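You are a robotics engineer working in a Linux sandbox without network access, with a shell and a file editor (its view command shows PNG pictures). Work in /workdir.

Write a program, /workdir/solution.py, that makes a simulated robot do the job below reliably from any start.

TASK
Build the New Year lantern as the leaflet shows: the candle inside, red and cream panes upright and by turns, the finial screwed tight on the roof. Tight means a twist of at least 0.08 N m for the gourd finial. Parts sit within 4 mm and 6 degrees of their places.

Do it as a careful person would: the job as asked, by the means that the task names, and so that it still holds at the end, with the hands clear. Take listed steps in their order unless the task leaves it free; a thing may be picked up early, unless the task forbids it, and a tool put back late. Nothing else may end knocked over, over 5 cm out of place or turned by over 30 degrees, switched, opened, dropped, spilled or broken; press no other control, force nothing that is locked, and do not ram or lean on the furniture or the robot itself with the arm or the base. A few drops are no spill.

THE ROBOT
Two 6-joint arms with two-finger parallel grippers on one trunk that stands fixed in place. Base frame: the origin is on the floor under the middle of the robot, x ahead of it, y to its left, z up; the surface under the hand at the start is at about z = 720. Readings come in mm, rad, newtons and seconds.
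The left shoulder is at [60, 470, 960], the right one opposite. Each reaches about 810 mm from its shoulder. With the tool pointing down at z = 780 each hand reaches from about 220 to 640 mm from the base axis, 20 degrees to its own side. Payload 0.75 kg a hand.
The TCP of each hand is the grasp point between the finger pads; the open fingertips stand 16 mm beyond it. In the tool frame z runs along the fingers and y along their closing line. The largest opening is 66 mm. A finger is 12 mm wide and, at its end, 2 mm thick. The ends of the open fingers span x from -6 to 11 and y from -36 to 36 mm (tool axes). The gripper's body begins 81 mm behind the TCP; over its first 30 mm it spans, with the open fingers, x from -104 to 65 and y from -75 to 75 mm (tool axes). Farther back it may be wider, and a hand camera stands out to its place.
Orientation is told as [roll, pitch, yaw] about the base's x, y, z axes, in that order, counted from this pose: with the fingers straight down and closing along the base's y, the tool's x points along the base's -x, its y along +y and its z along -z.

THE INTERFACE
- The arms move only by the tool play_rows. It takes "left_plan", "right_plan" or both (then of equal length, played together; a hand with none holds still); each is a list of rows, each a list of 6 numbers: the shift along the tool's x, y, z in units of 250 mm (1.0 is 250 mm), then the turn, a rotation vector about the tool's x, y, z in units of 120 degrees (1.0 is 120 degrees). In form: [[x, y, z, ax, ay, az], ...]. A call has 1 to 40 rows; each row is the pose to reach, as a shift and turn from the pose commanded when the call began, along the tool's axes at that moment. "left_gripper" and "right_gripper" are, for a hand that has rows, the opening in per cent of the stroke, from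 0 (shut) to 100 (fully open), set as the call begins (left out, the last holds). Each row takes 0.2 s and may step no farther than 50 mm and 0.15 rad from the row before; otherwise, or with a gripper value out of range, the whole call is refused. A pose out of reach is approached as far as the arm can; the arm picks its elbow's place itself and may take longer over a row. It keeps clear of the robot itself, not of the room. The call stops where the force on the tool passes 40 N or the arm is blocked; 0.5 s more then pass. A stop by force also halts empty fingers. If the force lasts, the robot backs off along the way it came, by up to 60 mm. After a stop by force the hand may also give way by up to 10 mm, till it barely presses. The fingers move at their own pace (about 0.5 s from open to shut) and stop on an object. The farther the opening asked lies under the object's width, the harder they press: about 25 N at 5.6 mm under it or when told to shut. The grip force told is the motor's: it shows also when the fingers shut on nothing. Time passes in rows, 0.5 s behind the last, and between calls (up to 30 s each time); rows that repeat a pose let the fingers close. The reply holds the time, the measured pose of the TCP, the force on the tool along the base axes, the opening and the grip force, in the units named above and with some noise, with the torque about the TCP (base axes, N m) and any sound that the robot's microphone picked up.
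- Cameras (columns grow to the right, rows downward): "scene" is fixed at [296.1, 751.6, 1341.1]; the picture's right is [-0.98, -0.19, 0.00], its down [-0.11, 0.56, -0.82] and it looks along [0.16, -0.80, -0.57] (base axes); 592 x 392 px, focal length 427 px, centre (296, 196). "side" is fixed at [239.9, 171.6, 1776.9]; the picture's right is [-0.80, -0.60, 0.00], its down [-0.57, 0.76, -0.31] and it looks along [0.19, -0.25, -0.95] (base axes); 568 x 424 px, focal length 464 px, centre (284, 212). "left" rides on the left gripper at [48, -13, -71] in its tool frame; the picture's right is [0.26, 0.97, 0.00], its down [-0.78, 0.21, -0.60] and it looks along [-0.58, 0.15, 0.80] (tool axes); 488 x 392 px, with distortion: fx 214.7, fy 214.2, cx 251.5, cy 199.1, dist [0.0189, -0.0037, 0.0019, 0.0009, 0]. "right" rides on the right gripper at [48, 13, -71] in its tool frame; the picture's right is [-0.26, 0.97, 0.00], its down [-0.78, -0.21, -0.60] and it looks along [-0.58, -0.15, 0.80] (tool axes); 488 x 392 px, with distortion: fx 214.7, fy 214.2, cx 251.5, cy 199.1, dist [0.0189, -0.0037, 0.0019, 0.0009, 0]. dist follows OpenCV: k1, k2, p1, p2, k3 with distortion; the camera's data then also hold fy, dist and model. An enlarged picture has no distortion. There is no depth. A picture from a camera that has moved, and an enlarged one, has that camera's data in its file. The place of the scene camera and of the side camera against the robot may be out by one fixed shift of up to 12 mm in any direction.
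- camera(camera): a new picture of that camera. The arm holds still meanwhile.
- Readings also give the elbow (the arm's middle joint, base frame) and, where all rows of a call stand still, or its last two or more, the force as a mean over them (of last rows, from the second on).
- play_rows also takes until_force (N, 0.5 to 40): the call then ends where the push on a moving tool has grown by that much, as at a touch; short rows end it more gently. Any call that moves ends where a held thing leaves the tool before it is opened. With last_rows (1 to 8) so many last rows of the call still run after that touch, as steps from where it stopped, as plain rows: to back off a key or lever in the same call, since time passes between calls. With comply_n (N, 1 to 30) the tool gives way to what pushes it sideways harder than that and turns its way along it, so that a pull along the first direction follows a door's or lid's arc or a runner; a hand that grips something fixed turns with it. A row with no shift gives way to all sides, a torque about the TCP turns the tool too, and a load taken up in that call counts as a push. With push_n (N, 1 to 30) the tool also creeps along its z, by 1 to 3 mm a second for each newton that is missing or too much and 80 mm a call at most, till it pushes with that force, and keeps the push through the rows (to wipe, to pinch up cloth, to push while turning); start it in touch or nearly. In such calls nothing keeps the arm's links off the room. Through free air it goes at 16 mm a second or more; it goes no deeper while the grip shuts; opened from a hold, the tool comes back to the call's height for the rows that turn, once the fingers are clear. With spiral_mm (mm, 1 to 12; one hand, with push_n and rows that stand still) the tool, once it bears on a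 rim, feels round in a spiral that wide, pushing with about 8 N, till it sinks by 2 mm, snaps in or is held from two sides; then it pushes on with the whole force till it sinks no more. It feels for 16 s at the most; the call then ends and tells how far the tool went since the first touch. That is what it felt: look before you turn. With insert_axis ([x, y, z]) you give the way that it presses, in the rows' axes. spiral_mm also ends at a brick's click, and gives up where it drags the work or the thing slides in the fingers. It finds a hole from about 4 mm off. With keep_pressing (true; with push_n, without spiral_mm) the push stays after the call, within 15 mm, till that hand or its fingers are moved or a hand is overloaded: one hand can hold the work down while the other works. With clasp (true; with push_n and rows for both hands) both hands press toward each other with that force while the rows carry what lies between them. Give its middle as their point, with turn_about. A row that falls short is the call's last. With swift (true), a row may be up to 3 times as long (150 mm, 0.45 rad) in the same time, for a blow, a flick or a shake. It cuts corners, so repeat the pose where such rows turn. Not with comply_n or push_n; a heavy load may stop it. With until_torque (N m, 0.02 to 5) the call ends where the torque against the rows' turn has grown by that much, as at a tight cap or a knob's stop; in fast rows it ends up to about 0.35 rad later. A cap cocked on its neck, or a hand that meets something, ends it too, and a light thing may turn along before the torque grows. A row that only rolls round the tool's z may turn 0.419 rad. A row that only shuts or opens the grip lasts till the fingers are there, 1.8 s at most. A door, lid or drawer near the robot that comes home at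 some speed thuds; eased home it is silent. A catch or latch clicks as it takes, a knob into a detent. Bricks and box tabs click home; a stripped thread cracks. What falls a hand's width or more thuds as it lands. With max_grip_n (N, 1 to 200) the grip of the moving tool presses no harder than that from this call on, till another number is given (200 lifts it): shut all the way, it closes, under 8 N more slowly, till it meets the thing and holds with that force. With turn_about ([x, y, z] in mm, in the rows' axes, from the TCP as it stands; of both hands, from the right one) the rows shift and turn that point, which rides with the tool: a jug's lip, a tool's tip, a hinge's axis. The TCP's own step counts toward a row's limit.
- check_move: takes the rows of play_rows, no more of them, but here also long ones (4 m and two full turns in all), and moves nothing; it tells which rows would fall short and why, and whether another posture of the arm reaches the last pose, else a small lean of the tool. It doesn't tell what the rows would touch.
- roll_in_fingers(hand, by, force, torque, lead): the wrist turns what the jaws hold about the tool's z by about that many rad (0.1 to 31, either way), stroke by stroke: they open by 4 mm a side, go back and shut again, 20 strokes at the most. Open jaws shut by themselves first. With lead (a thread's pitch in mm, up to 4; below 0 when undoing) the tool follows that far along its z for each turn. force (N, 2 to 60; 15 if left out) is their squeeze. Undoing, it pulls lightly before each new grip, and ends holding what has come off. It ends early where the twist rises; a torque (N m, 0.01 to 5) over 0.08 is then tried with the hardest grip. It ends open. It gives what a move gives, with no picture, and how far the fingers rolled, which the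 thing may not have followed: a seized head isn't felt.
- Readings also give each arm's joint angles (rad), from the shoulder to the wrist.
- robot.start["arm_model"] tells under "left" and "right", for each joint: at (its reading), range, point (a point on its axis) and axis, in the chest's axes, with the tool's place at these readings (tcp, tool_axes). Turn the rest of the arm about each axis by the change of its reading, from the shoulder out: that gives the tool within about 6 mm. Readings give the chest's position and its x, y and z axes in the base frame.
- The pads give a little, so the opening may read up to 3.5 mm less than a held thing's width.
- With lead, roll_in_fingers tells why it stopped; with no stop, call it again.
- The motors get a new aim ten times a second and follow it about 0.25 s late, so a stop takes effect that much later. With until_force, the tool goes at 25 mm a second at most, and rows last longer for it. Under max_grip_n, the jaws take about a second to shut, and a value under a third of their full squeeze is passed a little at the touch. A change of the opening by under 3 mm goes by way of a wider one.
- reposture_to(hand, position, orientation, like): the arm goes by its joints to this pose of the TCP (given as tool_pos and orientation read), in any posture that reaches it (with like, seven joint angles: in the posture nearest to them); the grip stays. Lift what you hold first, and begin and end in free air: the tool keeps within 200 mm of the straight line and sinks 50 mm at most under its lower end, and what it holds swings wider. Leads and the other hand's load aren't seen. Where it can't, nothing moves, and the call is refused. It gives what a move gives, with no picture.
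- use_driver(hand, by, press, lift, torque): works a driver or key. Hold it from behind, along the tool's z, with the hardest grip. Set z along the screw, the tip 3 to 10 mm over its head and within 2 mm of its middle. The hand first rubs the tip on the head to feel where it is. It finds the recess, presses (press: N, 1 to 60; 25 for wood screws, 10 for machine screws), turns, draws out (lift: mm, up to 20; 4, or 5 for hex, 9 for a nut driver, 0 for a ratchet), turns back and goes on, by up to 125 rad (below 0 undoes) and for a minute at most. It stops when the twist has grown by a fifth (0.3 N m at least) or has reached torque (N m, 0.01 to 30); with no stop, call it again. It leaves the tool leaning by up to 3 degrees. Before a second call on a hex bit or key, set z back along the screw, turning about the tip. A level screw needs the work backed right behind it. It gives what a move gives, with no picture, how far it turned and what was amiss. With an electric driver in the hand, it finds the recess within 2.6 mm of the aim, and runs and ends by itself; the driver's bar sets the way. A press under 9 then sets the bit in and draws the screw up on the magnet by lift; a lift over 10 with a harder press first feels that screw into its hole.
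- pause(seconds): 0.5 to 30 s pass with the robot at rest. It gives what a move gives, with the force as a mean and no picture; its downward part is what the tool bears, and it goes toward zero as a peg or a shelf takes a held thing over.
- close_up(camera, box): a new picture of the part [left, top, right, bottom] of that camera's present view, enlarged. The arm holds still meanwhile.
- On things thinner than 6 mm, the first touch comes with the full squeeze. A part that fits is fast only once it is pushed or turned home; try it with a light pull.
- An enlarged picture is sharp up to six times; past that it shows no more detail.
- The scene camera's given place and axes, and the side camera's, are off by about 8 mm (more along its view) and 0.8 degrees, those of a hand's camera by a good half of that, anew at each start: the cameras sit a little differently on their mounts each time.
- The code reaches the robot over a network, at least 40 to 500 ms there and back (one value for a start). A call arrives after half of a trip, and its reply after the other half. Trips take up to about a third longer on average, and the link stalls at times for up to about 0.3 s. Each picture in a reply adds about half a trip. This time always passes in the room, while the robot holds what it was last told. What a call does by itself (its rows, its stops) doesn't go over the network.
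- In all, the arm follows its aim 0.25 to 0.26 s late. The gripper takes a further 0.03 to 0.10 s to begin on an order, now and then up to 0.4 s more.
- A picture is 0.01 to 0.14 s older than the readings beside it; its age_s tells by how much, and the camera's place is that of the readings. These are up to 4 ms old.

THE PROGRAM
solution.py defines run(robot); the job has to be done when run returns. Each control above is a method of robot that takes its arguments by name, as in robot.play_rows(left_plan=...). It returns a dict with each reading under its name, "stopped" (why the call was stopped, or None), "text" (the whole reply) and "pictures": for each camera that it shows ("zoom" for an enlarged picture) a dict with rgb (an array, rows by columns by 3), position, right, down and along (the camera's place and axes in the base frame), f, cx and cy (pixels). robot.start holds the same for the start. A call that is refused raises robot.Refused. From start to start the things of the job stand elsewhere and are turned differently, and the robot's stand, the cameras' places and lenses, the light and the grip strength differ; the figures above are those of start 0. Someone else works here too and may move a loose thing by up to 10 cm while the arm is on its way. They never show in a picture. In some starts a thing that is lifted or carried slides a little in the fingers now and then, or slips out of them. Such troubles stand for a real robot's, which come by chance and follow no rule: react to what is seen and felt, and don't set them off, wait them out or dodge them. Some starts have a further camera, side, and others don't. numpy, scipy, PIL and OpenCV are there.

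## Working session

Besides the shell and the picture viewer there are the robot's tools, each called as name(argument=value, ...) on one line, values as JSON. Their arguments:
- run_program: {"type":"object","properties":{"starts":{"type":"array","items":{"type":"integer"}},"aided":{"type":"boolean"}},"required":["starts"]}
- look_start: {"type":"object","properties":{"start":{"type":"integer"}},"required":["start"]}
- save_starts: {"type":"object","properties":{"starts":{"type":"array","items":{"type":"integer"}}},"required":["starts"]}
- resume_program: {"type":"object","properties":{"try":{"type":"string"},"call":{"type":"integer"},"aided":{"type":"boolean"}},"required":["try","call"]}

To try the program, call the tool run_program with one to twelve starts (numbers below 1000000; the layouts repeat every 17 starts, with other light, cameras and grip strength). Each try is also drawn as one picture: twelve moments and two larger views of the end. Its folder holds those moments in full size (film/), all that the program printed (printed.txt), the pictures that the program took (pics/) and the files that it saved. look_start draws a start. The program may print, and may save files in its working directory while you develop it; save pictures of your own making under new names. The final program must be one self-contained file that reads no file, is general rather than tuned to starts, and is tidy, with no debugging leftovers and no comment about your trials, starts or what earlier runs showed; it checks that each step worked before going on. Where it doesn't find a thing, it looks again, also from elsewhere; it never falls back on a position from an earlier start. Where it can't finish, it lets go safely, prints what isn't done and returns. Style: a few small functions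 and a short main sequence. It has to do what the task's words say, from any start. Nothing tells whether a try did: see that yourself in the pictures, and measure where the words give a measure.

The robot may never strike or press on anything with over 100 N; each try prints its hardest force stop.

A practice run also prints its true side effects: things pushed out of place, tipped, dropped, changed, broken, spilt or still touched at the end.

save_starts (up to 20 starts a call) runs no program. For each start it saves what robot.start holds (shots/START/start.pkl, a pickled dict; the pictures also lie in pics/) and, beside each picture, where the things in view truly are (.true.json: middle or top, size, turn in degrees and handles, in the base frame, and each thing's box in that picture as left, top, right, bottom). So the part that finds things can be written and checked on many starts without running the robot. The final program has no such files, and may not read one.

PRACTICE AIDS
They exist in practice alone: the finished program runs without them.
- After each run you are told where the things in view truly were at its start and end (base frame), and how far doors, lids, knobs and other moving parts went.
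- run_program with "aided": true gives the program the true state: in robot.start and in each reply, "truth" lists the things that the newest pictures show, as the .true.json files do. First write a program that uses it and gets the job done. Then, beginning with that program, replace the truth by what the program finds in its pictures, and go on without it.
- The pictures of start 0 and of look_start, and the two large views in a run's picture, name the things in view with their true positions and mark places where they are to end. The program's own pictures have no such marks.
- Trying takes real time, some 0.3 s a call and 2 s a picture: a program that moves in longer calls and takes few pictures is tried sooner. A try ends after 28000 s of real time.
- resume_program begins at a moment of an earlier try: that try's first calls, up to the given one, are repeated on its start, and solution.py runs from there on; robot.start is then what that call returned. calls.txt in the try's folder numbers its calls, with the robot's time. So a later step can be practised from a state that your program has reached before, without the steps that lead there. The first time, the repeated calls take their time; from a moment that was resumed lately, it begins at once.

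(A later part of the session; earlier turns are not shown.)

```bash
cd /workdir; cat src/c_vision.py src/d_world.py
```

```text
# ---------------------------------------------------------------- fitting models to pictures

class View:
    """An undistorted picture with the pose that its camera reports."""

    def __init__(self, picture, camera):
        self.camera, self.f = camera, picture['f']
        self.centre = np.array([picture['cx'], picture['cy']]) - 0.5
        axes = np.c_[picture['right'], picture['down'], picture['along']]
        self.told = pose(picture['position'], Rotation.from_matrix(axes).as_matrix())
        self.image = cv2.GaussianBlur(picture['rgb'].astype(np.float32), (0, 0), 0.8)
        self.size = np.array(self.image.shape[1::-1])
        self.maps = {}

    def pixel(self, points):
        return self.centre + self.f * points[..., :2] / np.maximum(points[..., 2:], 1)

    def shows(self, points, margin=3):
        uv = self.pixel(points)
        return (points[..., 2] > 15) & (uv > margin).all(-1) & (uv < self.size - 1 - margin).all(-1)

    def sample(self, uv):
        uv = uv.astype(np.float32)
        return cv2.remap(self.image, uv[..., 0], uv[..., 1], cv2.INTER_LINEAR, borderMode=cv2.BORDER_REPLICATE)

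    def tint(self, name, points):
        """From 0 to 1, how well the picture has the colour red, gold or pale at these points."""
        if name not in self.maps:
            r, g, b = np.log(self.image + 14).transpose(2, 0, 1)
            red, gold = r - g - 0.5 * (g - b), g - b - 0.5 * (r - g)
            self.maps['red'], self.maps['gold'] = np.clip((red - 0.1) / 0.2, 0, 1), np.clip((gold - 0.45) / 0.25, 0, 1)
            self.maps['pale'] = (1 - self.maps['red']) * (1 - self.maps['gold']) * (g > np.median(g) - 0.5)
        i, j = np.moveaxis(np.clip(np.round(self.pixel(points)), 0, self.size - 1).astype(int), -1, 0)
        return self.maps[name][j, i] * self.shows(points)

    def edge_maps(self, cell):
        """How clearly an edge faces each of 16 ways (and of 8, sign aside), at 1/cell size."""
        if cell not in self.maps:
            small = np.log(cv2.resize(self.image, None, fx=1 / cell, fy=1 / cell, interpolation=cv2.INTER_AREA) + 14)
            gx, gy = cv2.Sobel(small, -1, 1, 0) / 8, cv2.Sobel(small, -1, 0, 1) / 8
            total, maps = (gx * gx + gy * gy).mean(2) + 0.03 ** 2, []
            for a in np.arange(16) * np.pi / 8:
                g = gx * np.float32(np.cos(a)) + gy * np.float32(np.sin(a))
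                maps.append(cv2.GaussianBlur(((g * g).mean(2) / total) ** 2 * (g.mean(2) > 0), (0, 0), 0.8))
            maps = np.array(maps)
            maps[:, [0, -1]] = maps[:, :, [0, -1]] = 0
            self.maps[cell] = np.concatenate([maps, maps[:8] + maps[8:]])
        return self.maps[cell]


class Outline:
    """The edge points of a shape that a view shows, with the shape at pose T in the camera's axes."""

    def __init__(self, view, shape, T, blockers=(), every=1):
        rows, eye = shape.rows[::every], inv(T)[:3, 3]
        sight = unit(eye - rows[:, :3])
        f1, f2 = (sight * rows[:, 6:9]).sum(1), (sight * rows[:, 9:12]).sum(1)
        rim = f1 * f2 < 0
        ok = (rim | (rows[:, 12] > 0) & (np.minimum(f1, f2) > 0.05)) & view.shows(apply(T, rows[:, :3]))
        ok[ok] = ~shape.hides(rows[ok, :3], eye, -0.2)
        for other, T_other, grow in blockers:
            ok[ok] = ~other.hides(apply(inv(T_other) @ T, rows[ok, :3]), inv(T_other)[:3, 3], grow)
        rows, rim = rows[ok], rim[ok]
        self.local, self.points = rows[:, :3], apply(T, rows[:, :3])
        self.uv = view.pixel(self.points)
        along = view.pixel(self.points + 0.1 * rows[:, 3:6] @ T[:3, :3].T) - self.uv
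        outward = view.pixel(self.points + 0.05 * (rows[:, 6:9] + rows[:, 9:12]) @ T[:3, :3].T) - self.uv
        self.normal = unit(np.c_[along[:, 1], -along[:, 0]])
        self.normal[rim & ((outward * self.normal).sum(1) > 0)] *= -1
        self.sign = rows[:, 13] * (rim | (rows[:, 6:9] == rows[:, 9:12]).all(1))
        self.weight = rows[:, 14] * np.linalg.norm(along, axis=1) * self.points[:, 2] / (0.1 * view.f)
        self.amount = float(self.weight.sum() * shape.step * every)

    def moved(self, steps):
        return self.local + steps[:, None, :3] + np.cross(steps[:, None, 3:], self.local)


def edges_near(view, line, reach):
    """For each outline point, the offsets of the picture's edges along its normal, and their clearness."""
    steps = np.arange(-reach - 2, reach + 2.01, 0.5)
    across = line.uv[:, None] + steps[None, :, None] * line.normal[:, None]
    tangent = line.normal[:, None, ::-1] * [-1, 1]
    colour = sum(view.sample(across + k * tangent) for k in (-1.2, 0, 1.2)) / 3
    slope = (colour[:, 4:] - colour[:, :-4]) / 2
    contrast = (slope / ((colour[:, 4:] + colour[:, :-4]) / 2 + 14))[:, 1:-1]
    size = np.sqrt((slope * slope).mean(2))
    a, b, c = size[:, :-2], size[:, 1:-1], size[:, 2:]
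    peak = (b > a) & (b >= c)
    energy = (contrast * contrast).mean(2) * np.where(line.sign[:, None] * contrast.mean(2) < 0, 0.02, 1)
    clear = peak * energy / (energy + 0.035 ** 2) * np.sqrt(b / (size.max(1, keepdims=True) + 1e-6))
    return steps[3:-3] + 0.25 * (a - c) / np.where(peak, a - 2 * b + c, -1), clear


def fit(view, shape, T, prior, spread, blockers=(), reaches=(8, 5, 3, 2, 2)):
    """Draws the outline onto the picture's edges, from pose T, held to prior by the covariance spread.

    Gives the pose, the share of the outline that lies on edges, and the information gained.
    """
    hold = np.linalg.inv(spread)
    for reach in reaches:
        line = Outline(view, shape, T, blockers)
        if line.amount < 20:
            return T, 0.0, np.zeros((6, 6))
        offset, clear = edges_near(view, line, reach)
        pull = np.c_[line.normal * view.f, -(line.normal * (line.uv - view.centre)).sum(1)]
        pull = pull / line.points[:, 2:] @ T[:3, :3]
        J = np.c_[pull, np.cross(line.local, pull)]
        gone, step = between(prior, T), np.zeros(6)
        for width in reach * np.array([0.7, 0.5, 0.4, 0.33, 0.33]):
            vote = clear * np.exp(-0.5 * ((offset - (J @ step)[:, None]) / width) ** 2)
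            total = vote.sum(1)
            trust = line.weight * total / (total + 0.15) / (2 + 2 * width ** 2)
            info = (J.T * trust) @ J
            step = np.linalg.solve(info + hold, (J.T * trust) @ ((vote * offset).sum(1) / (total + 1e-9)) - hold @ gone)
        T = T @ nudge(step)
    hit = (clear * np.exp(-0.5 * ((offset - (J @ step)[:, None]) / 1.2) ** 2)).max(1)
    return T, float(hit @ line.weight / line.weight.sum()), info


def sweep(view, line, T, steps, cell):
    """The share of the outline that lies on edges, at pose T moved by each of these steps."""
    maps = view.edge_maps(cell)
    way = np.round(np.arctan2(line.normal[:, 1], line.normal[:, 0]) * 8 / np.pi).astype(int)
    way = np.where(line.sign == 0, 16 + way % 8, (way + 8 * (line.sign < 0)) % 16)
    uv = (view.pixel(apply(T, line.moved(steps))) + 0.5) / cell
    uv = np.clip(uv, 0, np.array(maps.shape[:0:-1]) - 1).astype(int)
    return maps[way, uv[..., 1], uv[..., 0]] @ line.weight / line.weight.sum()


SCATTER = np.random.default_rng(0).normal(size=(2000, 6)) * np.linspace(0, 1, 2000)[:, None] ** 0.25 * 1.5


def track(view, shape, T, spread, blockers):
    """Fits a shape that is expected at pose T; the greater the doubt, the wider it first looks round."""
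    line = Outline(view, shape, T, blockers, 1 + len(shape.rows) // 400)
    if line.amount < 20:
        return T, 0.0, np.zeros((6, 6))
    steps = SCATTER @ np.linalg.cholesky(spread).T
    stray = ((view.pixel(apply(T, line.moved(steps[::20]))) - line.uv) * line.normal).sum(2).std(0).max()
    best = fit(view, shape, T, T, spread, blockers)
    if best[1] < (0.5 if stray < 2 else 0.72):
        cell = int(np.clip(stray / 5, 2, 8))
        scores = sweep(view, line, T, steps, cell) * (1 - 0.006 * (SCATTER ** 2).sum(1))
        for step in steps[np.argsort(-scores)[:5]]:
            found = fit(view, shape, T @ nudge(step), T, spread, blockers, (3 * cell + 4, 2 * cell + 3, 6, 4, 3, 2, 2))
            best = found if found[1] > best[1] + 0.01 else best
            if best[1] > 0.75:
                break
    return best


# ---------------------------------------------------------------- what is known, and how well

def doubt(shift, turn):
    """Standard deviations of a pose, from mm and degrees (one number or three of each)."""
    return np.r_[np.ones(3) * shift, np.ones(3) * turn * DEG]


class Filter:
    """A Kalman filter over the small errors of all frames."""
    SIZE = 162

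    def __init__(self):
        self.P, self.frames, self.used = np.zeros((self.SIZE, self.SIZE)), [], 0

    def enrol(self, frame, size):
        self.frames.append(frame)
        self.used += size
        return slice(self.used - size, self.used)

    def relate(self, a, b):
        """Frame b's pose in a's axes, how it depends on the errors, and its covariance."""
        (Ta, Ja), (Tb, Jb) = locate(a), locate(b)
        T = inv(Ta) @ Tb
        J = Jb - adjoint(inv(T)) @ Ja
        return T, J, J @ self.P @ J.T

    def correct(self, a, b, found, info, noise):
        """Takes in that b was fitted at this pose in a's axes."""
        T, J, spread = self.relate(a, b)
        spread, gain = spread + noise, self.P @ J.T
        miss = between(T, found)
        self.absorb(gain @ np.linalg.solve(spread, miss))
        rest = between(self.relate(a, b)[0], found) - noise @ np.linalg.solve(spread, miss)
        self.absorb(gain @ np.linalg.solve(spread, rest))
        self.P -= gain @ np.linalg.solve(np.eye(6) + info @ spread, info) @ gain.T
        self.P = (self.P + self.P.T) / 2

    def absorb(self, step):
        for frame in self.frames:
            frame.absorb(step[frame.slot])


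def locate(frame):
    """A frame's pose in the base frame (None is that frame itself), and how it depends on the errors."""
    return frame.locate() if frame else (pose(), np.zeros((6, Filter.SIZE)))


class Frame:
    """A pose T in the axes of a parent frame (of the robot's base, if it has none)."""

    def __init__(self, known, parent, T, sigmas):
        self.known, self.slot = known, known.enrol(self, 6)
        self.put(parent, T, sigmas)

    def put(self, parent, T, sigmas, pivot=None):
        """Forgets all about the frame and sets it anew."""
        self.parent, self.T = parent, T
        self.known.P[self.slot] = self.known.P[:, self.slot] = 0
        self.blur(sigmas, pivot)

    def blur(self, sigmas, pivot=None):
        """Adds doubt, about the frame itself or a pivot given in the parent's axes."""
        A = adjoint(inv(self.T) @ (self.T if pivot is None else pivot)) * sigmas
        self.known.P[self.slot, self.slot] += A @ A.T

    def hang(self, parent):
        """Changes the parent and keeps what is known."""
        self.T, J, _ = self.known.relate(parent, self)
        self.parent, P = parent, self.known.P
        P[self.slot] = J @ P
        P[:, self.slot] = P @ J.T

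    def absorb(self, step):
        self.T = self.T @ nudge(step)

    def locate(self):
        T, J = locate(self.parent)
        J = adjoint(inv(self.T)) @ J
        J[:, self.slot] += np.eye(6)
        return T @ self.T, J

    @property
    def pose(self):
        return self.parent.pose @ self.T if self.parent else self.T
```

```bash
cd /workdir; cat src/e_arm.py src/f_look.py
```

```text
# ---------------------------------------------------------------- the arms

UPPER, FORE, HAND = 305.9, 300.0, 200.0
DOWN = turned(np.pi, Y)


def forward(q):
    """The tool's pose in the shoulder's axes, and each joint's axis and a point on it."""
    R, point, axes, points = np.eye(3), np.zeros(3), [], []
    for angle, axis, link in zip(q, (Z, Y, Y, Z, Y, Z), (0, UPPER, FORE, 0, HAND, 0)):
        axes.append(R @ axis)
        points.append(point)
        R = R @ spin(angle * axis)
        point = point + link * R[:, 2]
    return pose(point, R), np.array(axes), np.array(points)


def inverse(T):
    """The joint angles, elbow up, for a tool pose in the shoulder's axes."""
    wrist = T[:3, 3] - HAND * T[:3, 2]
    bend = np.arccos(np.clip((wrist @ wrist - UPPER ** 2 - FORE ** 2) / (2 * UPPER * FORE), -1, 1))
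    rise = np.arctan2(length(wrist[:2]), wrist[2]) - np.arctan2(FORE * np.sin(bend), UPPER + FORE * np.cos(bend))
    M = (spin(heading(wrist) * Z) @ spin((rise + bend) * Y)).T @ T[:3, :3]
    way = 1 if M[0, 2] >= 0 else -1
    return np.array([heading(wrist), rise, bend, np.arctan2(way * M[1, 2], way * M[0, 2]),
                     way * np.arccos(np.clip(M[2, 2], -1, 1)), np.arctan2(way * M[2, 1], -way * M[2, 0])])


def strain(q):
    """0 for an easy posture, growing toward the limits of the joints, infinite beyond them."""
    if not (0.25 < q[2] < 2.6 and abs(q[3]) < 1.3 and 0.15 < q[4] < 2.08 and abs(q[5]) < 2.7):
        return np.inf
    return 4 * max(0.85 - q[2], 0) + 10 * max(0.5 - q[2], 0) + 2 * max(0.5 - q[4], 0) + 0.2 * abs(q[3]) + 0.2 * abs(q[5])


def eased(n):
    t = np.arange(1, n + 1) / n
    return t * t * (3 - 2 * t)


class Links:
    """The arm from shoulder to tool, with the errors of its joints: offsets, and sag under its weight."""

    def __init__(self, known, stand):
        self.stand, self.slot = stand, known.enrol(self, 12)
        self.errors, self.read = np.zeros(12), np.zeros(6)
        known.P[self.slot, self.slot] = np.diag(np.repeat([0.03, 0.008], 6) ** 2)

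    def absorb(self, step):
        self.errors += step

    @staticmethod
    def load(q):
        T, axes, points = forward(q)
        return -np.cross(axes, apply(T, -130 * Z) - points)[:, 2] / [400, 400, 300, 70, 70, 70]

    def true(self, read):
        return read + self.errors[:6] + self.errors[6:] * self.load(read)

    def reading(self, q):
        return q - self.errors[:6] - self.errors[6:] * self.load(q - self.errors[:6])

    def locate(self):
        (S, J), (T, axes, points) = self.stand.locate(), forward(self.true(self.read))
        joints = np.vstack([(np.cross(axes, T[:3, 3] - points) @ T[:3, :3]).T, (axes @ T[:3, :3]).T])
        J = adjoint(inv(T)) @ J
        J[:, self.slot] = np.c_[joints, joints * self.load(self.read)]
        return S @ T, J

    @property
    def pose(self):
        return self.stand.pose @ forward(self.true(self.read))[0]


class Arm:
    """Brings the true tool to a pose, leading each soft joint by what its friction holds it back."""
    SLOP = doubt(0.45, 0.12)
    HEAVY = np.array([0, 1, 1, 0, 0, 0])

    def __init__(self, robot, known, side):
        self.robot, self.known, self.side, self.held = robot, known, side, None
        self.sign = 1 if side == 'left' else -1
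        self.shoulder = pose(robot.start['chest position'] + np.array(robot.start['arm_model'][side]['point'][1]))
        self.links = Links(known, Frame(known, None, self.shoulder, doubt(1.0, 0.2)))
        self.hand = Frame(known, self.links, pose(), self.SLOP)
        self.take(robot.start)
        self.mount = inv(self.told) @ View(robot.start['pictures'][side], side).told
        self.camera = Frame(known, self.hand, self.mount, doubt(4.0, 0.5))
        self.sag, self.play = np.array([0, 20.2, 6.8, 3.3, 3.3, 0]) / 1e3, np.array([2.5, 16, 7, 3, 3.5, 3]) / 1e3
        self.command = self.told

    def take(self, reply):
        self.reply, self.width = reply, reply[self.side + '_grip_width']
        turn = Rotation.from_euler('xyz', reply[self.side + '_orientation']).as_matrix()
        self.note(pose(reply[self.side + '_tool_pos'], turn) @ DOWN)

    def note(self, told):
        """Takes in the tool's pose as read; the slop wanders the more, the farther the tool has gone."""
        before, self.told = self.links.pose, told
        self.links.read = inverse(inv(self.shoulder) @ told)
        gone = between(before, self.links.pose)
        keep = np.exp(-(length(gone[:3]) + 200 * length(gone[3:])) / 250)
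        self.hand.T = nudge(keep * between(pose(), self.hand.T))
        self.known.P[self.hand.slot] *= keep
        self.known.P[:, self.hand.slot] *= keep
        self.hand.blur(self.SLOP * np.sqrt(1 - keep ** 2))

    @property
    def pose(self):
        return self.hand.pose

    def joints(self, T):
        return inverse(inv(self.links.stand.T) @ T @ inv(self.hand.T))

    def tool(self, q):
        return self.links.stand.T @ forward(q)[0] @ self.hand.T

    def radial(self, point, tilt=0.0, turn=0.0):
        """The tool at a point, its fingers leaning away from the shoulder by tilt."""
        return pose(point) @ turned(heading(point - self.shoulder[:3, 3]) + turn) @ turned(np.pi - tilt, Y)

    def shape(self, opening=None, case=True):
        return gripper_shape(round(self.width if opening is None else opening), -self.sign * case)

    def anchor(self):
        """Makes the commanded pose known again, which rows count from."""
        self.command = self.shoulder @ forward(self.links.read - self.sag * Links.load(self.links.read))[0]
        angles = Rotation.from_matrix((self.command @ inv(DOWN))[:3, :3]).as_euler('xyz')
        self.take(self.robot.reposture_to(hand=self.side, position=self.command[:3, 3].tolist(), orientation=angles.tolist(),
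                                          like=list(self.reply[self.side + '_joint angles'])))

    def send(self, commands, opening=None, **options):
        """Plays commanded poses as rows; tells why the robot stopped, if it did."""
        steps, last = [], self.command
        for T in commands:
            gone = between(last, T)
            n = 1 + int(max(length(gone[:3]) / 46, length(gone[3:]) / 0.14))
            steps += [last @ nudge(gone * (i + 1) / n) for i in range(n)]
            last = T
        if opening is not None:
            options[self.side + '_gripper'] = float(np.clip(opening / 0.66, 0, 100))
        while steps:
            rows = [between(self.command, T) for T in steps[:40]]
            rows = rows[:next((i for i, row in enumerate(rows) if length(row[3:]) > 2.8), 40)]
            plan = (np.array(rows) / np.repeat([250, 120 * DEG], 3)).tolist()
            self.take(self.robot.play_rows(**{self.side + '_plan': plan}, **options))
            if self.reply['stopped']:
                self.command = self.told
                return self.reply['stopped']
            self.command, steps = steps[len(rows) - 1], steps[len(rows):]

    def follow(self, path, opening=None, free=True, **options):
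        """Goes through these true joint angles, one a row. In free air it learns the joints' lag.

        A joint is led while it moves and let go at the end, or it would creep on.
        """
        last, way, commands = self.links.read, np.zeros(6), []
        for q in path:
            q, load = self.links.reading(q), Links.load(q)
            moving = np.abs(q - last) > 5e-4
            way, last = np.where(moving, np.sign(q - last), way), np.where(moving, q, last)
            rest = q - self.sag * load
            commands.append(rest + way * self.play * np.where(self.HEAVY, load, 1))
        commands += [commands[-1], rest]
        stopped = self.send([self.shoulder @ forward(q)[0] for q in commands], opening, **options)
        if free and not stopped:
            miss = 0.6 * np.clip(self.links.read - q, -0.005, 0.005) * abs(way) * self.HEAVY
            self.sag += 0.5 * miss
            self.play = np.maximum(self.play - 0.5 * way * miss, 0.001)
        return stopped

    def line(self, A, B, step=25.0):
        gone = between(A, B)
        n = 2 + int(1.5 * max(length(gone[:3]), 300 * length(gone[3:])) / step)
        return [self.joints(A @ nudge(gone * t)) for t in eased(n)]

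    def arc(self, A, B, step=40.0):
        a, b = self.joints(A), self.joints(B)
        n = 2 + int(1.5 * np.abs((b - a) * [550, 550, 400, 250, 300, 300]).max() / step)
        return [a + (b - a) * t for t in eased(n)]

    def glide(self, T, step=10.0, **options):
        return self.follow(self.line(self.pose, T, step), **options)

    def grip(self, opening, **options):
        return self.send([self.command] * 3, opening, **options)

    def picture(self, box=(0, 0, 488, 392)):
        view = View(self.robot.close_up(camera=self.side, box=[int(v) for v in box])['pictures']['zoom'], self.camera)
        self.note(view.told @ inv(self.mount))
        return view


# ---------------------------------------------------------------- the things of the job

def grasp(point, tilt, yaw=0.0):
    """The tool's pose in a thing's axes, with the pads at this point; angles in degrees."""
    return pose(point) @ turned(yaw * DEG) @ turned(np.pi - tilt * DEG, Y) @ pose(-PAD)


# turns: how many turns about its axis look alike; skin: points that show its tint; floor: how high over
# the table it waits; askew: by how many degrees it may lean there; rack: what hides its foot there.
Kind = namedtuple('Kind', 'name shape turns tint skin floor askew rack width opening grasps')
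ROUND = 24
RACK = solid_shape(block([-10, 10], [-28, 28], [-5, 15.5]))
BASE = Kind('base', base_shape(), 6, 'red', circle(38, 19, 12), 0, 0.2, None, 13.8, 28,
            [grasp((5, y, 30), tilt) for y in (-SLOT, SLOT) for tilt in (25, 35)])
CANDLE = Kind('candle', candle_shape(), ROUND, 'pale', lathe([(10, 25), (10, 45)], 4), 5, 0.4, None, 38, 58,
              [grasp((0, 0, 40), tilt) for tilt in (20, 30)])
POST = Kind('post', post_shape(), ROUND, 'red', block([0], [0], range(40, 130, 15)), 6, 0.6, RACK, 11, 25,
            [grasp((0, 0, 113), tilt) for tilt in (25, 30)])
RED = Kind('red pane', pane_shape(True), 2, 'red', block([0], [-17, 17], [75, 90, 105]), 5, 2.5, RACK, 5, 22,
           [grasp((0, 0, 106), tilt, 90) for tilt in (0, 12, -12, 25, -25)])
CREAM = RED._replace(name='cream pane', shape=pane_shape(False), tint='pale')
CROWN = Kind('crown', crown_shape(), 6, 'red', circle(63, 9, 12), 13, 4, None, 11.8, 28,
             [grasp((4, y, 10), tilt) for y in (-SLOT, SLOT) for tilt in (22, 30)])
ROOF = Kind('roof', roof_shape(), 6, 'red', circle(40, 28, 12), 5, 1, None, 23.4, 40,
            [grasp((0, 0, 63), tilt, yaw) for tilt in (5, 15, 22) for yaw in (0, 20, 40)])
FINIAL = Kind('finial', finial_shape(), ROUND, 'gold', lathe([(5, 6), (5, 16)], 4), 3, 0.5, None, 24.6, 42,
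              [grasp((0, 0, 11), tilt) for tilt in (30, 38, 44, 49)])
FROM_ABOVE = [grasp((-PAD[0], 0, 10), 0)]   # the finial on the axis about which the wrist rolls


class Thing(Frame):
    def __init__(self, known, kind):
        super().__init__(known, None, pose(), doubt(0, 0))
        self.kind, self.shape, self.found, self.rack = kind, kind.shape, False, None

    def expect(self, T, shift, turn):
        """Sets it standing about there."""
        askew = self.kind.askew
        self.put(None, T, doubt([shift, shift, 1.0 if self.kind is BASE else 3.0], [askew, askew, turn]))

    def alike(self):
        return [turned(k * 2 * np.pi / self.kind.turns) for k in range(self.kind.turns)]


def model_noise(shape, T):
    """How far a fit may be off for the model's own errors: most along the line of sight."""
    middle, size = shape.ball
    sight = inv(T)[:3, 3] - middle
    A = adjoint(pose(middle)) * doubt(0.12, 8 / size)
    depth = np.r_[sight * 0.22 / size, 0, 0, 0]
    return A @ A.T + np.outer(depth, depth)


class Scene:
    """The arms and the things, and what the hand cameras tell of them."""
    GOOD = 0.45

    def __init__(self, robot):
        self.robot, self.known = robot, Filter()
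        self.left, self.right = self.arms = [Arm(robot, self.known, side) for side in ('left', 'right')]
        kinds = [BASE, CANDLE] + 6 * [POST] + 3 * [RED] + 3 * [CREAM] + [CROWN, ROOF, FINIAL]
        self.things = [Thing(self.known, kind) for kind in kinds]

    def all(self, *kinds):
        return [thing for thing in self.things if thing.kind.name in [kind.name for kind in kinds]]

    def other(self, arm):
        return self.right if arm is self.left else self.left

    def blockers(self, arm, thing=None):
        """What may hide a thing from this arm's camera, in the camera's axes."""
        eye, other = inv(arm.camera.pose), self.other(arm)
        bodies = [(arm.shape(case=False), arm.pose, 0.8), (other.shape(), other.pose, 2.0)]
        bodies += [(t.shape, t.pose, 0.3) for t in self.things if t.found and t is not thing]
        bodies += [(thing.rack, thing.pose, 0.0)] if thing and thing.rack else []
        return [(shape, eye @ T, grow) for shape, T, grow in bodies]

    def zoom(self, arm, *things):
        """An enlarged picture of where the things are expected; None if that is out of view."""
        corners, full = [], np.array([488, 392])
        for thing in things:
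            T, _, spread = self.known.relate(arm.camera, thing)
            points = apply(T, thing.shape.cloud)
            uv = [251, 199] + 216 * points[:, :2] / np.maximum(points[:, 2:], 1)
            uv = uv[((uv > 0) & (uv < full)).all(1)]
            stray = np.sqrt(np.trace(spread[:3, :3]) + np.trace(spread[3:, 3:]) * thing.shape.ball[1] ** 2)
            margin = 6 + 216 * stray / np.linalg.norm(points, axis=1).mean()
            corners += [uv.min(0) - margin, uv.max(0) + margin] if len(uv) > 10 else []
        if not corners:
            return None
        low, high = np.clip([np.min(corners, 0), np.max(corners, 0)], 0, full)
        size = full * max(((high - low) / full).max(), 0.2)
        corner = np.clip((low + high - size) / 2, 0, full - size)
        return arm.picture(np.r_[corner, corner + size])

    def measure(self, arm, view, thing, least=GOOD):
        """Fits the thing in a picture and, if that fits well, learns from it. Gives the score."""
        T, _, spread = self.known.relate(arm.camera, thing)
        noise = model_noise(thing.shape, T)
        found, score, info = track(view, thing.shape, T, spread + noise, self.blockers(arm, thing))
        if score >= least:
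            self.known.correct(arm.camera, thing, found, info, noise)
        return score

    def look(self, arm, thing, *beside, wide=False):
        """Tells whether the thing was seen. Learns also from those beside it; wide makes room for them."""
        view = self.zoom(arm, thing, *beside[:wide * len(beside)])
        return view is not None and [self.measure(arm, view, t) for t in (*beside, thing)][-1] >= self.GOOD

    def look_at_fingers(self, arm):
        """Finds how the camera sits on the hand."""
        view, noise = arm.picture(), np.diag(doubt(0.2, 0.3) ** 2)
        T, _, spread = self.known.relate(arm.camera, arm.hand)
        found, score, info = track(view, arm.shape(case=False), T, spread + noise, ())
        if score >= self.GOOD:
            self.known.correct(arm.camera, arm.hand, found, info, noise)
        return score >= self.GOOD

    def guesses(self, arm, view, kind):
        """Poses on the table where the picture has a kind's tint and outline, the likeliest first."""
        eye, blockers, best = inv(arm.camera.pose), self.blockers(arm), []
        grid = np.mgrid[190:850:2.5, -560:560:2.5, :1].reshape(3, -1).T + (TABLE + kind.floor) * Z
        grid = grid[view.shows(apply(eye, grid + kind.shape.ball[0])) & (apply(eye, grid)[:, 2] < 600)]
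        grid = grid[view.tint(kind.tint, apply(eye, grid[:, None] + kind.skin)).mean(1) > 0.5]
        yaws = {ROUND: [0], 6: range(0, 60, 5), 2: [0]}[kind.turns]
        patch = (grid[:, :2] // 35) @ [1000, 1]
        for spots in (grid[patch == p] for p in np.unique(patch)):
            scored = []
            for T in (pose(spots.mean(0)) @ turned(yaw * DEG) for yaw in yaws):
                hiding = blockers + ([(kind.rack, eye @ T, 0.0)] if kind.rack else [])
                line = Outline(view, kind.shape, eye @ T, hiding, 1 + len(kind.shape.rows) // 300)
                if line.amount > kind.shape.ball[1] * 2:
                    steps = np.c_[apply(inv(T), spots), 0 * spots]
                    scores = sweep(view, line, eye @ T, steps, 2 if kind.shape.ball[1] > 85 else 1)
                    scored.append((scores.max(), T @ nudge(steps[scores.argmax()])))
            best += sorted(scored, key=lambda guess: -guess[0])[:1]
        return sorted(best, key=lambda guess: -guess[0])

    def confirm(self, arm, thing, T):
        """Looks closely whether the thing stands about there, and takes it in if so."""
        thing.rack = thing.kind.rack
        thing.put(arm.camera, inv(arm.camera.pose) @ T, doubt([4, 4, 2], [thing.kind.askew + 0.4] * 2 + [3]))
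        view = self.zoom(arm, thing)
        if view is None:
            return False
        start, _, spread = self.known.relate(arm.camera, thing)
        start, score, _ = track(view, thing.shape, start, spread, self.blockers(arm, thing))
        if score < self.GOOD or view.tint(thing.kind.tint, apply(start, thing.kind.skin)).mean() < 0.5:
            return False
        thing.expect(T, 40, 20 * (thing.kind.turns < ROUND))
        T, _, spread = self.known.relate(arm.camera, thing)
        noise = model_noise(thing.shape, start)
        found, score, info = fit(view, thing.shape, start, T, spread + noise, self.blockers(arm, thing))
        thing.found = score >= self.GOOD + 0.05
        if thing.found:
            self.known.correct(arm.camera, thing, found, info, noise)
        return thing.found

    def taken(self, arm, kind, T):
        """Whether things already found stand there, or in front of it."""
        skin, eye = apply(T, kind.skin), arm.camera.pose[:3, 3]
        hidden = np.zeros(len(skin), bool)
        for t in (t for t in self.things if t.found):
            hidden |= t.shape.hides(apply(inv(t.pose), skin), apply(inv(t.pose), eye), 2.0)
        return hidden.mean() > 0.45

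    def search(self, arm, kinds):
        """Looks for the missing things of these kinds from where the hand is, near ones first."""
        view, eye, misses = arm.picture(), arm.camera.pose[:3, 3], 0
        guesses = [(score - length(T[:3, 3] - eye) / 400, kind, T) for kind in kinds if self.missing(kind)
                   for score, T in self.guesses(arm, view, kind) if score > 0.35]
        for _, kind, T in sorted(guesses, key=lambda guess: -guess[0]):
            if misses < 4 and self.missing(kind) and not self.taken(arm, kind, T):
                misses += not self.confirm(arm, self.missing(kind)[0], T)

    def missing(self, *kinds):
        return [thing for thing in self.all(*kinds) if not thing.found]
```

```bash
cd /workdir; cat src/g_moves.py src/h_job.py
```

```text
# ---------------------------------------------------------------- getting about

LIMB = solid_shape(lathe([(40, -20), (40, FORE)], 8))
TRUNK = solid_shape(block([40, 165], [-420, 420], [TABLE, 835]))


class Cell(Scene):
    """Moves the arms so that they keep clear of the things and of each other."""

    def bodies(self, arm, T, opening=None):
        q = arm.joints(T)
        forearm = arm.links.stand.T @ pose(forward(q)[2][2], spin(q[0] * Z) @ spin((q[1] + q[2]) * Y))
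        return [(arm.shape(opening), T), (LIMB, forearm)]

    def clearance(self, arm, T, opening=None, ignore=None, loaded=False):
        other = self.other(arm)
        own = self.bodies(arm, T, opening) + ([(arm.held.shape, T @ arm.held.T)] if loaded and arm.held else [])
        rest = [(t.shape, t.pose, 0) for t in self.things if t.found and t is not arm.held and t is not ignore]
        rest += [(shape, P, 15) for shape, P in self.bodies(other, other.pose) + [(TRUNK, pose())]]
        gap = min(shape.gap(obstacle, inv(S) @ P) - margin for shape, S in own for obstacle, P, margin in rest)
        if loaded:
            gap = min([gap] + [apply(S, shape.cloud)[:, 2].min() - TABLE - 20 for shape, S in own])
        return gap

    def choose(self, arm, poses, rise=0.0, opening=None, ignore=None, room=15.0, extra=None):
        """The cost and index of the easiest of these tool poses that keeps clear, also when raised."""
        costs = [max(strain(arm.joints(T)), strain(arm.joints(raised(T, rise)))) for T in poses]
        costs, best = np.array(costs) + (0 if extra is None else extra), (np.inf, None)
        for i in np.argsort(costs):
            if costs[i] >= best[0]:
                break
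            gap = self.clearance(arm, poses[i], opening, ignore)
            cost = costs[i] + 1.5 * max(1 - gap / room, 0)
            if gap > room / 8 and cost < best[0]:
                best = cost, i
        return best

    def home(self, arm):
        return arm.radial(np.array([300, 380 * arm.sign, 1030.0]), 25 * DEG)

    def routes(self, arm, A, B):
        top, home = max(A[2, 3], B[2, 3]), self.home(arm)
        yield arm.arc(A, B)
        for via in [], [home]:
            for rise in 0, 35, 70, 110, 160:
                vias = [raised(A, top + rise - A[2, 3])] + via + [raised(B, top + rise - B[2, 3])]
                for k in 0, -1:
                    while strain(arm.joints(vias[k])) == np.inf and vias[k][2, 3] > (A, B)[k][2, 3] + 10:
                        vias[k] = raised(vias[k], -10)
                legs = [arm.arc(a, b) for a, b in zip(vias, vias[1:])]
                yield arm.line(A, vias[0]) + sum(legs, []) + arm.line(vias[-1], B)

    def travel(self, arm, B, opening=None):
        """Takes the first route to B that has room, or the roomiest."""
        A, best = arm.pose, (-np.inf, None)
        wide = max(arm.width, opening or 0)
        wanted = min(14, *(self.clearance(arm, T, wide, loaded=True) - 3 for T in (A, B)))
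        for path in self.routes(arm, A, B):
            gap, last = np.inf, A
            for T in (arm.tool(q) for q in path):
                gone = between(last, T)
                if gap > best[0] and length(gone[:3]) + 150 * length(gone[3:]) > 15:
                    gap, last = min(gap, self.clearance(arm, T, wide, loaded=True)), T
            best = max(best, (gap, path), key=lambda route: route[0])
            if gap >= wanted:
                break
        if best[0] < min(wanted, 2):
            raise Trouble('no free way for the %s arm' % arm.side)
        stopped = arm.follow(best[1], opening)
        if arm.held:
            self.loosen(arm, 2)
        if stopped:
            arm.anchor()
            raise Trouble('the %s arm was stopped on its way' % arm.side)

    def loosen(self, arm, amount):
        """Allows for a held thing having slid in the fingers."""
        arm.held.blur(amount * doubt([1.0, 0.12, 1.0], [0.25, 1.5, 0.4]), pose(PAD))

    def vantage(self, arm, point, distance, tilt=30, turn=0):
        """The tool's pose that shows a point just beyond the fingertips; angles in degrees."""
        T = arm.radial(point, tilt * DEG, turn * DEG)
        return T @ pose(-apply(arm.camera.T, distance * unit(np.array([0, -0.45, 1]))))

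    def view(self, arm, point, distance, tilt=30, turn=0, room=30.0):
        """Goes to look at a point, as nearly as it can from this distance and direction."""
        ways = [(d, t, a) for d in (0, 30, 60, 100) for t in (0, -12, 12, 24) for a in (0, -20, 20, -40, 40)]
        poses = [self.vantage(arm, point, distance + d, tilt + t, turn + a) for d, t, a in ways]
        _, i = self.choose(arm, poses, 0, 66, room=room, extra=np.abs(ways) @ [0.006, 0.015, 0.01])
        if i is None:
            raise Trouble('no place to look from')
        self.travel(arm, poses[i], None if arm.held else 66)


# ---------------------------------------------------------------- taking and setting down

LOOKOUTS = {'base': [(450, 0, 740), (330, 0, 740)],
            'candle': [(590, 300, 730), (540, 200, 730), (620, 400, 730)],
            'post': [(450, 290, 790), (450, 210, 790), (450, 390, 790)],
            'red pane': [(470, -315, 780), (470, -240, 780), (470, -400, 780)],
            'roof': [(600, -340, 750), (620, -220, 750)],
            'finial': [(660, 220, 730), (660, 100, 730), (680, 340, 730)]}
LOOKOUTS.update({'crown': LOOKOUTS['candle'], 'cream pane': LOOKOUTS['red pane']})


class Hands(Cell):
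    """Takes things and sets them in, steering by what the cameras see."""

    def find(self, arm, kinds, points=()):
        """Looks round, from one direction after another, till no thing of these kinds is missing."""
        for tilt, turn in (25, 0), (25, 30), (25, -30), (8, 0):
            for point in [*points, *LOOKOUTS[kinds[0].name]]:
                if not self.missing(*kinds):
                    return
                self.view(arm, np.array(point, float), 340, tilt, turn)
                self.search(arm, kinds)
        if self.missing(*kinds):
            raise Trouble('the %s was not found' % self.missing(*kinds)[0].kind.name)

    def find_again(self, arm, thing):
        """Looks for a thing that is not where it was expected."""
        thing.found = False
        self.find(arm, [thing.kind], [(*thing.pose[:2, 3], TABLE + 30)])

    def steer(self, arm, host, target, watch, tolerance):
        """Brings the hand, or what it holds, to a pose in the host's axes, till a look confirms it."""
        moving = arm.held or arm.hand
        for attempt in range(12):
            if arm.glide(host.pose @ target @ inv(moving.pose) @ arm.pose):
                arm.anchor()
                return False
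            near = tolerance * (1 + attempt / 12)
            if (np.abs(between(host.pose @ target, moving.pose)) < near * (1 if attempt else 3)).all():
                if not watch():
                    return False
                if (np.abs(between(host.pose @ target, moving.pose)) < 1.2 * near).all():
                    return True
        return False

    def plan_grasp(self, arm, thing, goals, rise, grasps):
        """The easiest grasp, in the thing's axes, that also lets it be set down at one of the goals."""
        best, opening = (np.inf, None), thing.kind.opening
        for G in grasps:
            ways = [S @ G for S in thing.alike()]
            cost, i = self.choose(arm, [thing.pose @ way for way in ways], 50, opening, thing)
            if cost < best[0]:
                cost += self.choose(arm, [goal @ way for goal in goals for way in ways], rise, opening, thing)[0]
                best = min(best, (cost, ways[i]), key=lambda plan: plan[0])
        if best[0] == np.inf:
            raise Trouble('the %s is out of reach' % thing.kind.name)
        return best

    def take(self, arm, thing, goals, rise, lift=45.0, grasps=None):
        kind = thing.kind
        for _ in range(5):
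            G = self.plan_grasp(arm, thing, goals, rise, grasps or kind.grasps)[1]
            self.travel(arm, thing.pose @ raised(G, clear_of(thing, G)), kind.opening)
            thing.blur(doubt([1, 1, 0.2], [kind.askew / 2] * 2 + [1.0 * (kind.turns < ROUND)]))
            if not self.look(arm, thing):
                self.find_again(arm, thing)
                continue
            if self.steer(arm, thing, G, lambda: self.look(arm, thing), doubt([1.5, 1.0, 1.5], 1.5)):
                arm.grip(0)
                if abs(arm.width + 1 - kind.width) < 3 and self.lift(arm, thing, G, lift):
                    return
            self.let_go(arm, thing)
        raise Trouble('the %s could not be taken' % kind.name)

    def lift(self, arm, thing, G, height):
        """Lifts the thing between the shut fingers and sees how it lies in them."""
        thing.put(arm.hand, inv(G), doubt(0.15, 0.2))
        arm.held, thing.rack = thing, None
        self.loosen(arm, 1.5)
        arm.glide(raised(arm.pose, height))
        return self.look(arm, thing)

    def let_go(self, arm, thing):
        arm.grip(thing.kind.opening)
        if arm.held:
            arm.held = None
            thing.hang(None)
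        arm.glide(raised(arm.pose, clear_of(thing, inv(thing.pose) @ arm.pose)))

    def set_down(self, arm, goals):
        """Stands the held thing on the table, at the easiest of these places."""
        thing = arm.held
        goals = [goal @ S for goal in goals for S in thing.alike()]
        _, i = self.choose(arm, [goal @ inv(thing.T) for goal in goals], 40, thing.kind.opening)
        if i is None:
            raise Trouble('there is no place for the %s' % thing.kind.name)
        self.travel(arm, raised(goals[i], 40) @ inv(thing.T))
        self.look(arm, thing)
        arm.glide(raised(goals[i], 6) @ inv(thing.T))
        arm.glide(raised(goals[i], -1.5) @ inv(thing.T), 4, free=False)
        self.let_go(arm, thing)
        thing.expect(goals[i], 3, 0)

    def watch(self, arm, host):
        """Looks at the held thing and its host with both cameras."""
        return any([self.look(arm, arm.held, host), self.look(self.other(arm), arm.held, host, wide=True)])

    def bring(self, arm, host, seat, depth, rise):
        """Carries the held thing to just over its seat; gives the seat, turned as suits the arm."""
        thing = arm.held
        seats = [seat @ S for S in thing.alike()]
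        _, i = self.choose(arm, [host.pose @ S @ inv(thing.T) for S in seats], rise, thing.kind.opening)
        if i is None:
            raise Trouble('the place for the %s is out of reach' % thing.kind.name)
        self.travel(arm, host.pose @ raised(seats[i], rise) @ inv(thing.T))
        if not self.watch(arm, host):
            raise Trouble('the %s is not in the hand' % thing.kind.name)
        if rise > depth + 15:
            self.steer(arm, host, raised(seats[i], rise - 5), lambda: True, doubt([1.5, 1.5, 4], 1.5))
            arm.glide(host.pose @ raised(seats[i], depth + 12) @ inv(thing.T))
        return seats[i]

    def set_in(self, arm, host, seat, depth, slack):
        """Lowers the held thing into a seat that is this deep and finds it from as far off as slack."""
        for _ in range(4):
            self.steer(arm, host, raised(seat, depth + 4), lambda: self.watch(arm, host), doubt([slack / 2] * 2 + [2.5], 1.0))
            if self.press(arm, host, seat, depth):
                return
            arm.glide(host.pose @ raised(seat, depth + 12) @ inv(arm.held.T))
            self.loosen(arm, 2)
            self.watch(arm, host)
        raise Trouble('the %s does not go in' % arm.held.kind.name)

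    def press(self, arm, host, seat, depth):
        """Goes down in stages for as long as the held thing follows; tells whether it got home."""
        for height in [depth - 7] * (depth > 10) + [-1.5]:
            if arm.glide(host.pose @ raised(seat, height) @ inv(arm.held.T), 4, free=False):
                arm.anchor()
            if between(host.pose @ seat, arm.held.pose)[2] > max(height, 0) + 3.5:
                return False
        return True

    def leave(self, arm, thing, host, seat):
        """Lets go of a thing in its seat and looks at it there."""
        arm.held = None
        thing.put(host, seat, doubt([0.7, 0.7, 1.0], [1.5, 1.5, 0.7]))
        self.let_go(arm, thing)
        self.base.blur(doubt([0.3, 0.3, 0], [0, 0, 0.2]))
        return self.look(self.other(arm), thing, host, wide=True)


def clear_of(thing, G):
    """How far to rise from grasp G till the fingertips are well over the thing."""
    return thing.shape.cloud[:, 2].max() + 25 - apply(G, PAD)[2]


# ---------------------------------------------------------------- the steps

SITE = np.array([275.0, -60, TABLE])   # where both arms reach all round the lantern


class Job(Hands):
    def __init__(self, robot):
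        super().__init__(robot)
        self.base, self.candle, self.crown, self.roof, self.finial = self.all(BASE, CANDLE, CROWN, ROOF, FINIAL)

    def get_ready(self):
        """Calibrates each hand on its fingers and on the base, and finds the parts."""
        for arm in self.arms:
            arm.anchor()
            self.look_at_fingers(arm)
        for arm in self.right, self.left:
            self.travel(arm, self.home(arm))
        trays = {self.right: [[RED, CREAM], [ROOF]], self.left: [[POST], [CANDLE, CROWN]]}
        for arm in self.right, self.left:
            self.travel(arm, arm.radial(np.array([300, 160 * arm.sign, 1000.0]), 22 * DEG))
            self.look(arm, self.base) if self.base.found else self.search(arm, [BASE])
            self.find(arm, [BASE])
            for distance, tilt, turn in (330, 45, -25), (300, 20, 30):
                self.view(arm, self.base.pose[:3, 3], distance, tilt, turn)
                self.look(arm, self.base)
            for kinds in trays[arm]:
                self.find(arm, kinds)
            self.travel(arm, self.home(arm))

    def draw_base_near(self):
        for _ in range(3):
            if length(self.base.pose[:2, 3] - SITE[:2]) < 15:
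                return
            arm, goals = self.right, [pose(SITE, self.base.pose[:3, :3]) @ turned(a * DEG) for a in range(-30, 31, 10)]
            self.take(arm, self.base, goals[3:4], 30, lift=3)
            goal = min(goals, key=lambda goal: strain(arm.joints(goal @ inv(self.base.T))))
            arm.glide(raised(goal, 3) @ inv(self.base.T), 16)
            arm.glide(goal @ inv(self.base.T))
            self.let_go(arm, self.base)
            self.base.expect(goal, 4, 3)
            self.view(arm, SITE, 280)
            if not self.look(arm, self.base):
                self.find_again(arm, self.base)
        raise Trouble('the base could not be drawn near')

    def observe(self, arm, height):
        self.view(arm, self.base.pose[:3, 3] + height * Z, 360, 48)

    def fit_in(self, arm, thing, host, seat, depth, slack, rise=None):
        rise = rise or depth + 15
        self.take(arm, thing, [host.pose @ seat], rise)
        seat = self.bring(arm, host, seat, depth, rise)
        self.set_in(arm, host, seat, depth, slack)
        self.leave(arm, thing, host, seat)

    def fill(self, arm, kind, seats, *fit):
        """Fits the parts of a kind into the base: the seats far from the arm first, and the parts near the base."""
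        for seat in sorted(seats, key=lambda seat: -length((self.base.pose @ seat)[:2, 3] - arm.shoulder[:2, 3])):
            if not any(t.parent is self.base and length((t.T - seat)[:2, 3]) < 10 for t in self.all(kind)):
                part = min((t for t in self.all(kind) if t.parent is None), key=lambda t: 2 * t.pose[0, 3] + abs(t.pose[1, 3]))
                self.fit_in(arm, part, self.base, seat, *fit)

    def put_candle(self):
        self.observe(self.right, 40)
        self.fit_in(self.left, self.candle, self.base, pose(20.2 * Z), 7, 1.6)

    def put_posts(self):
        self.fill(self.left, POST, [turned(k * SIXTH) @ pose((SOCKET, 0, 21)) for k in range(6)], 17, 1.8)

    def put_panes(self):
        self.observe(self.left, 70)
        slots = [turned((k + 0.5) * SIXTH) @ pose((SLOT, 0, 19.4)) for k in range(6)]
        self.fill(self.right, RED, slots[::2], 15, 1.6, 160)
        self.fill(self.right, CREAM, slots[1::2], 15, 1.6, 160)

    def put_crown(self):
        self.observe(self.right, 130)
        self.fit_in(self.left, self.crown, self.base, pose(148 * Z), 17, 2.5)

    def put_roof(self):
        self.observe(self.left, 150)
        self.fit_in(self.right, self.roof, self.crown, pose(5 * Z), 13, 2)

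    def fetch_finial(self):
        """Brings the finial to where the right hand can take it from straight above."""
        self.travel(self.right, self.home(self.right))
        self.find(self.left, [FINIAL])
        spots = [pose((x, y, TABLE)) for x, y in ((440, -60), (455, -85), (425, -110))]
        self.take(self.left, self.finial, spots, 40)
        self.set_down(self.left, spots)

    def start_finial(self):
        self.observe(self.left, 200)
        seat = pose(77 * Z)
        self.take(self.right, self.finial, [self.roof.pose @ seat], 20, grasps=FROM_ABOVE)
        seat = self.bring(self.right, self.roof, seat, 4, 19)
        self.steer(self.right, self.roof, raised(seat, 7), lambda: self.watch(self.right, self.roof), doubt([0.5, 0.5, 2], 0.7))
```

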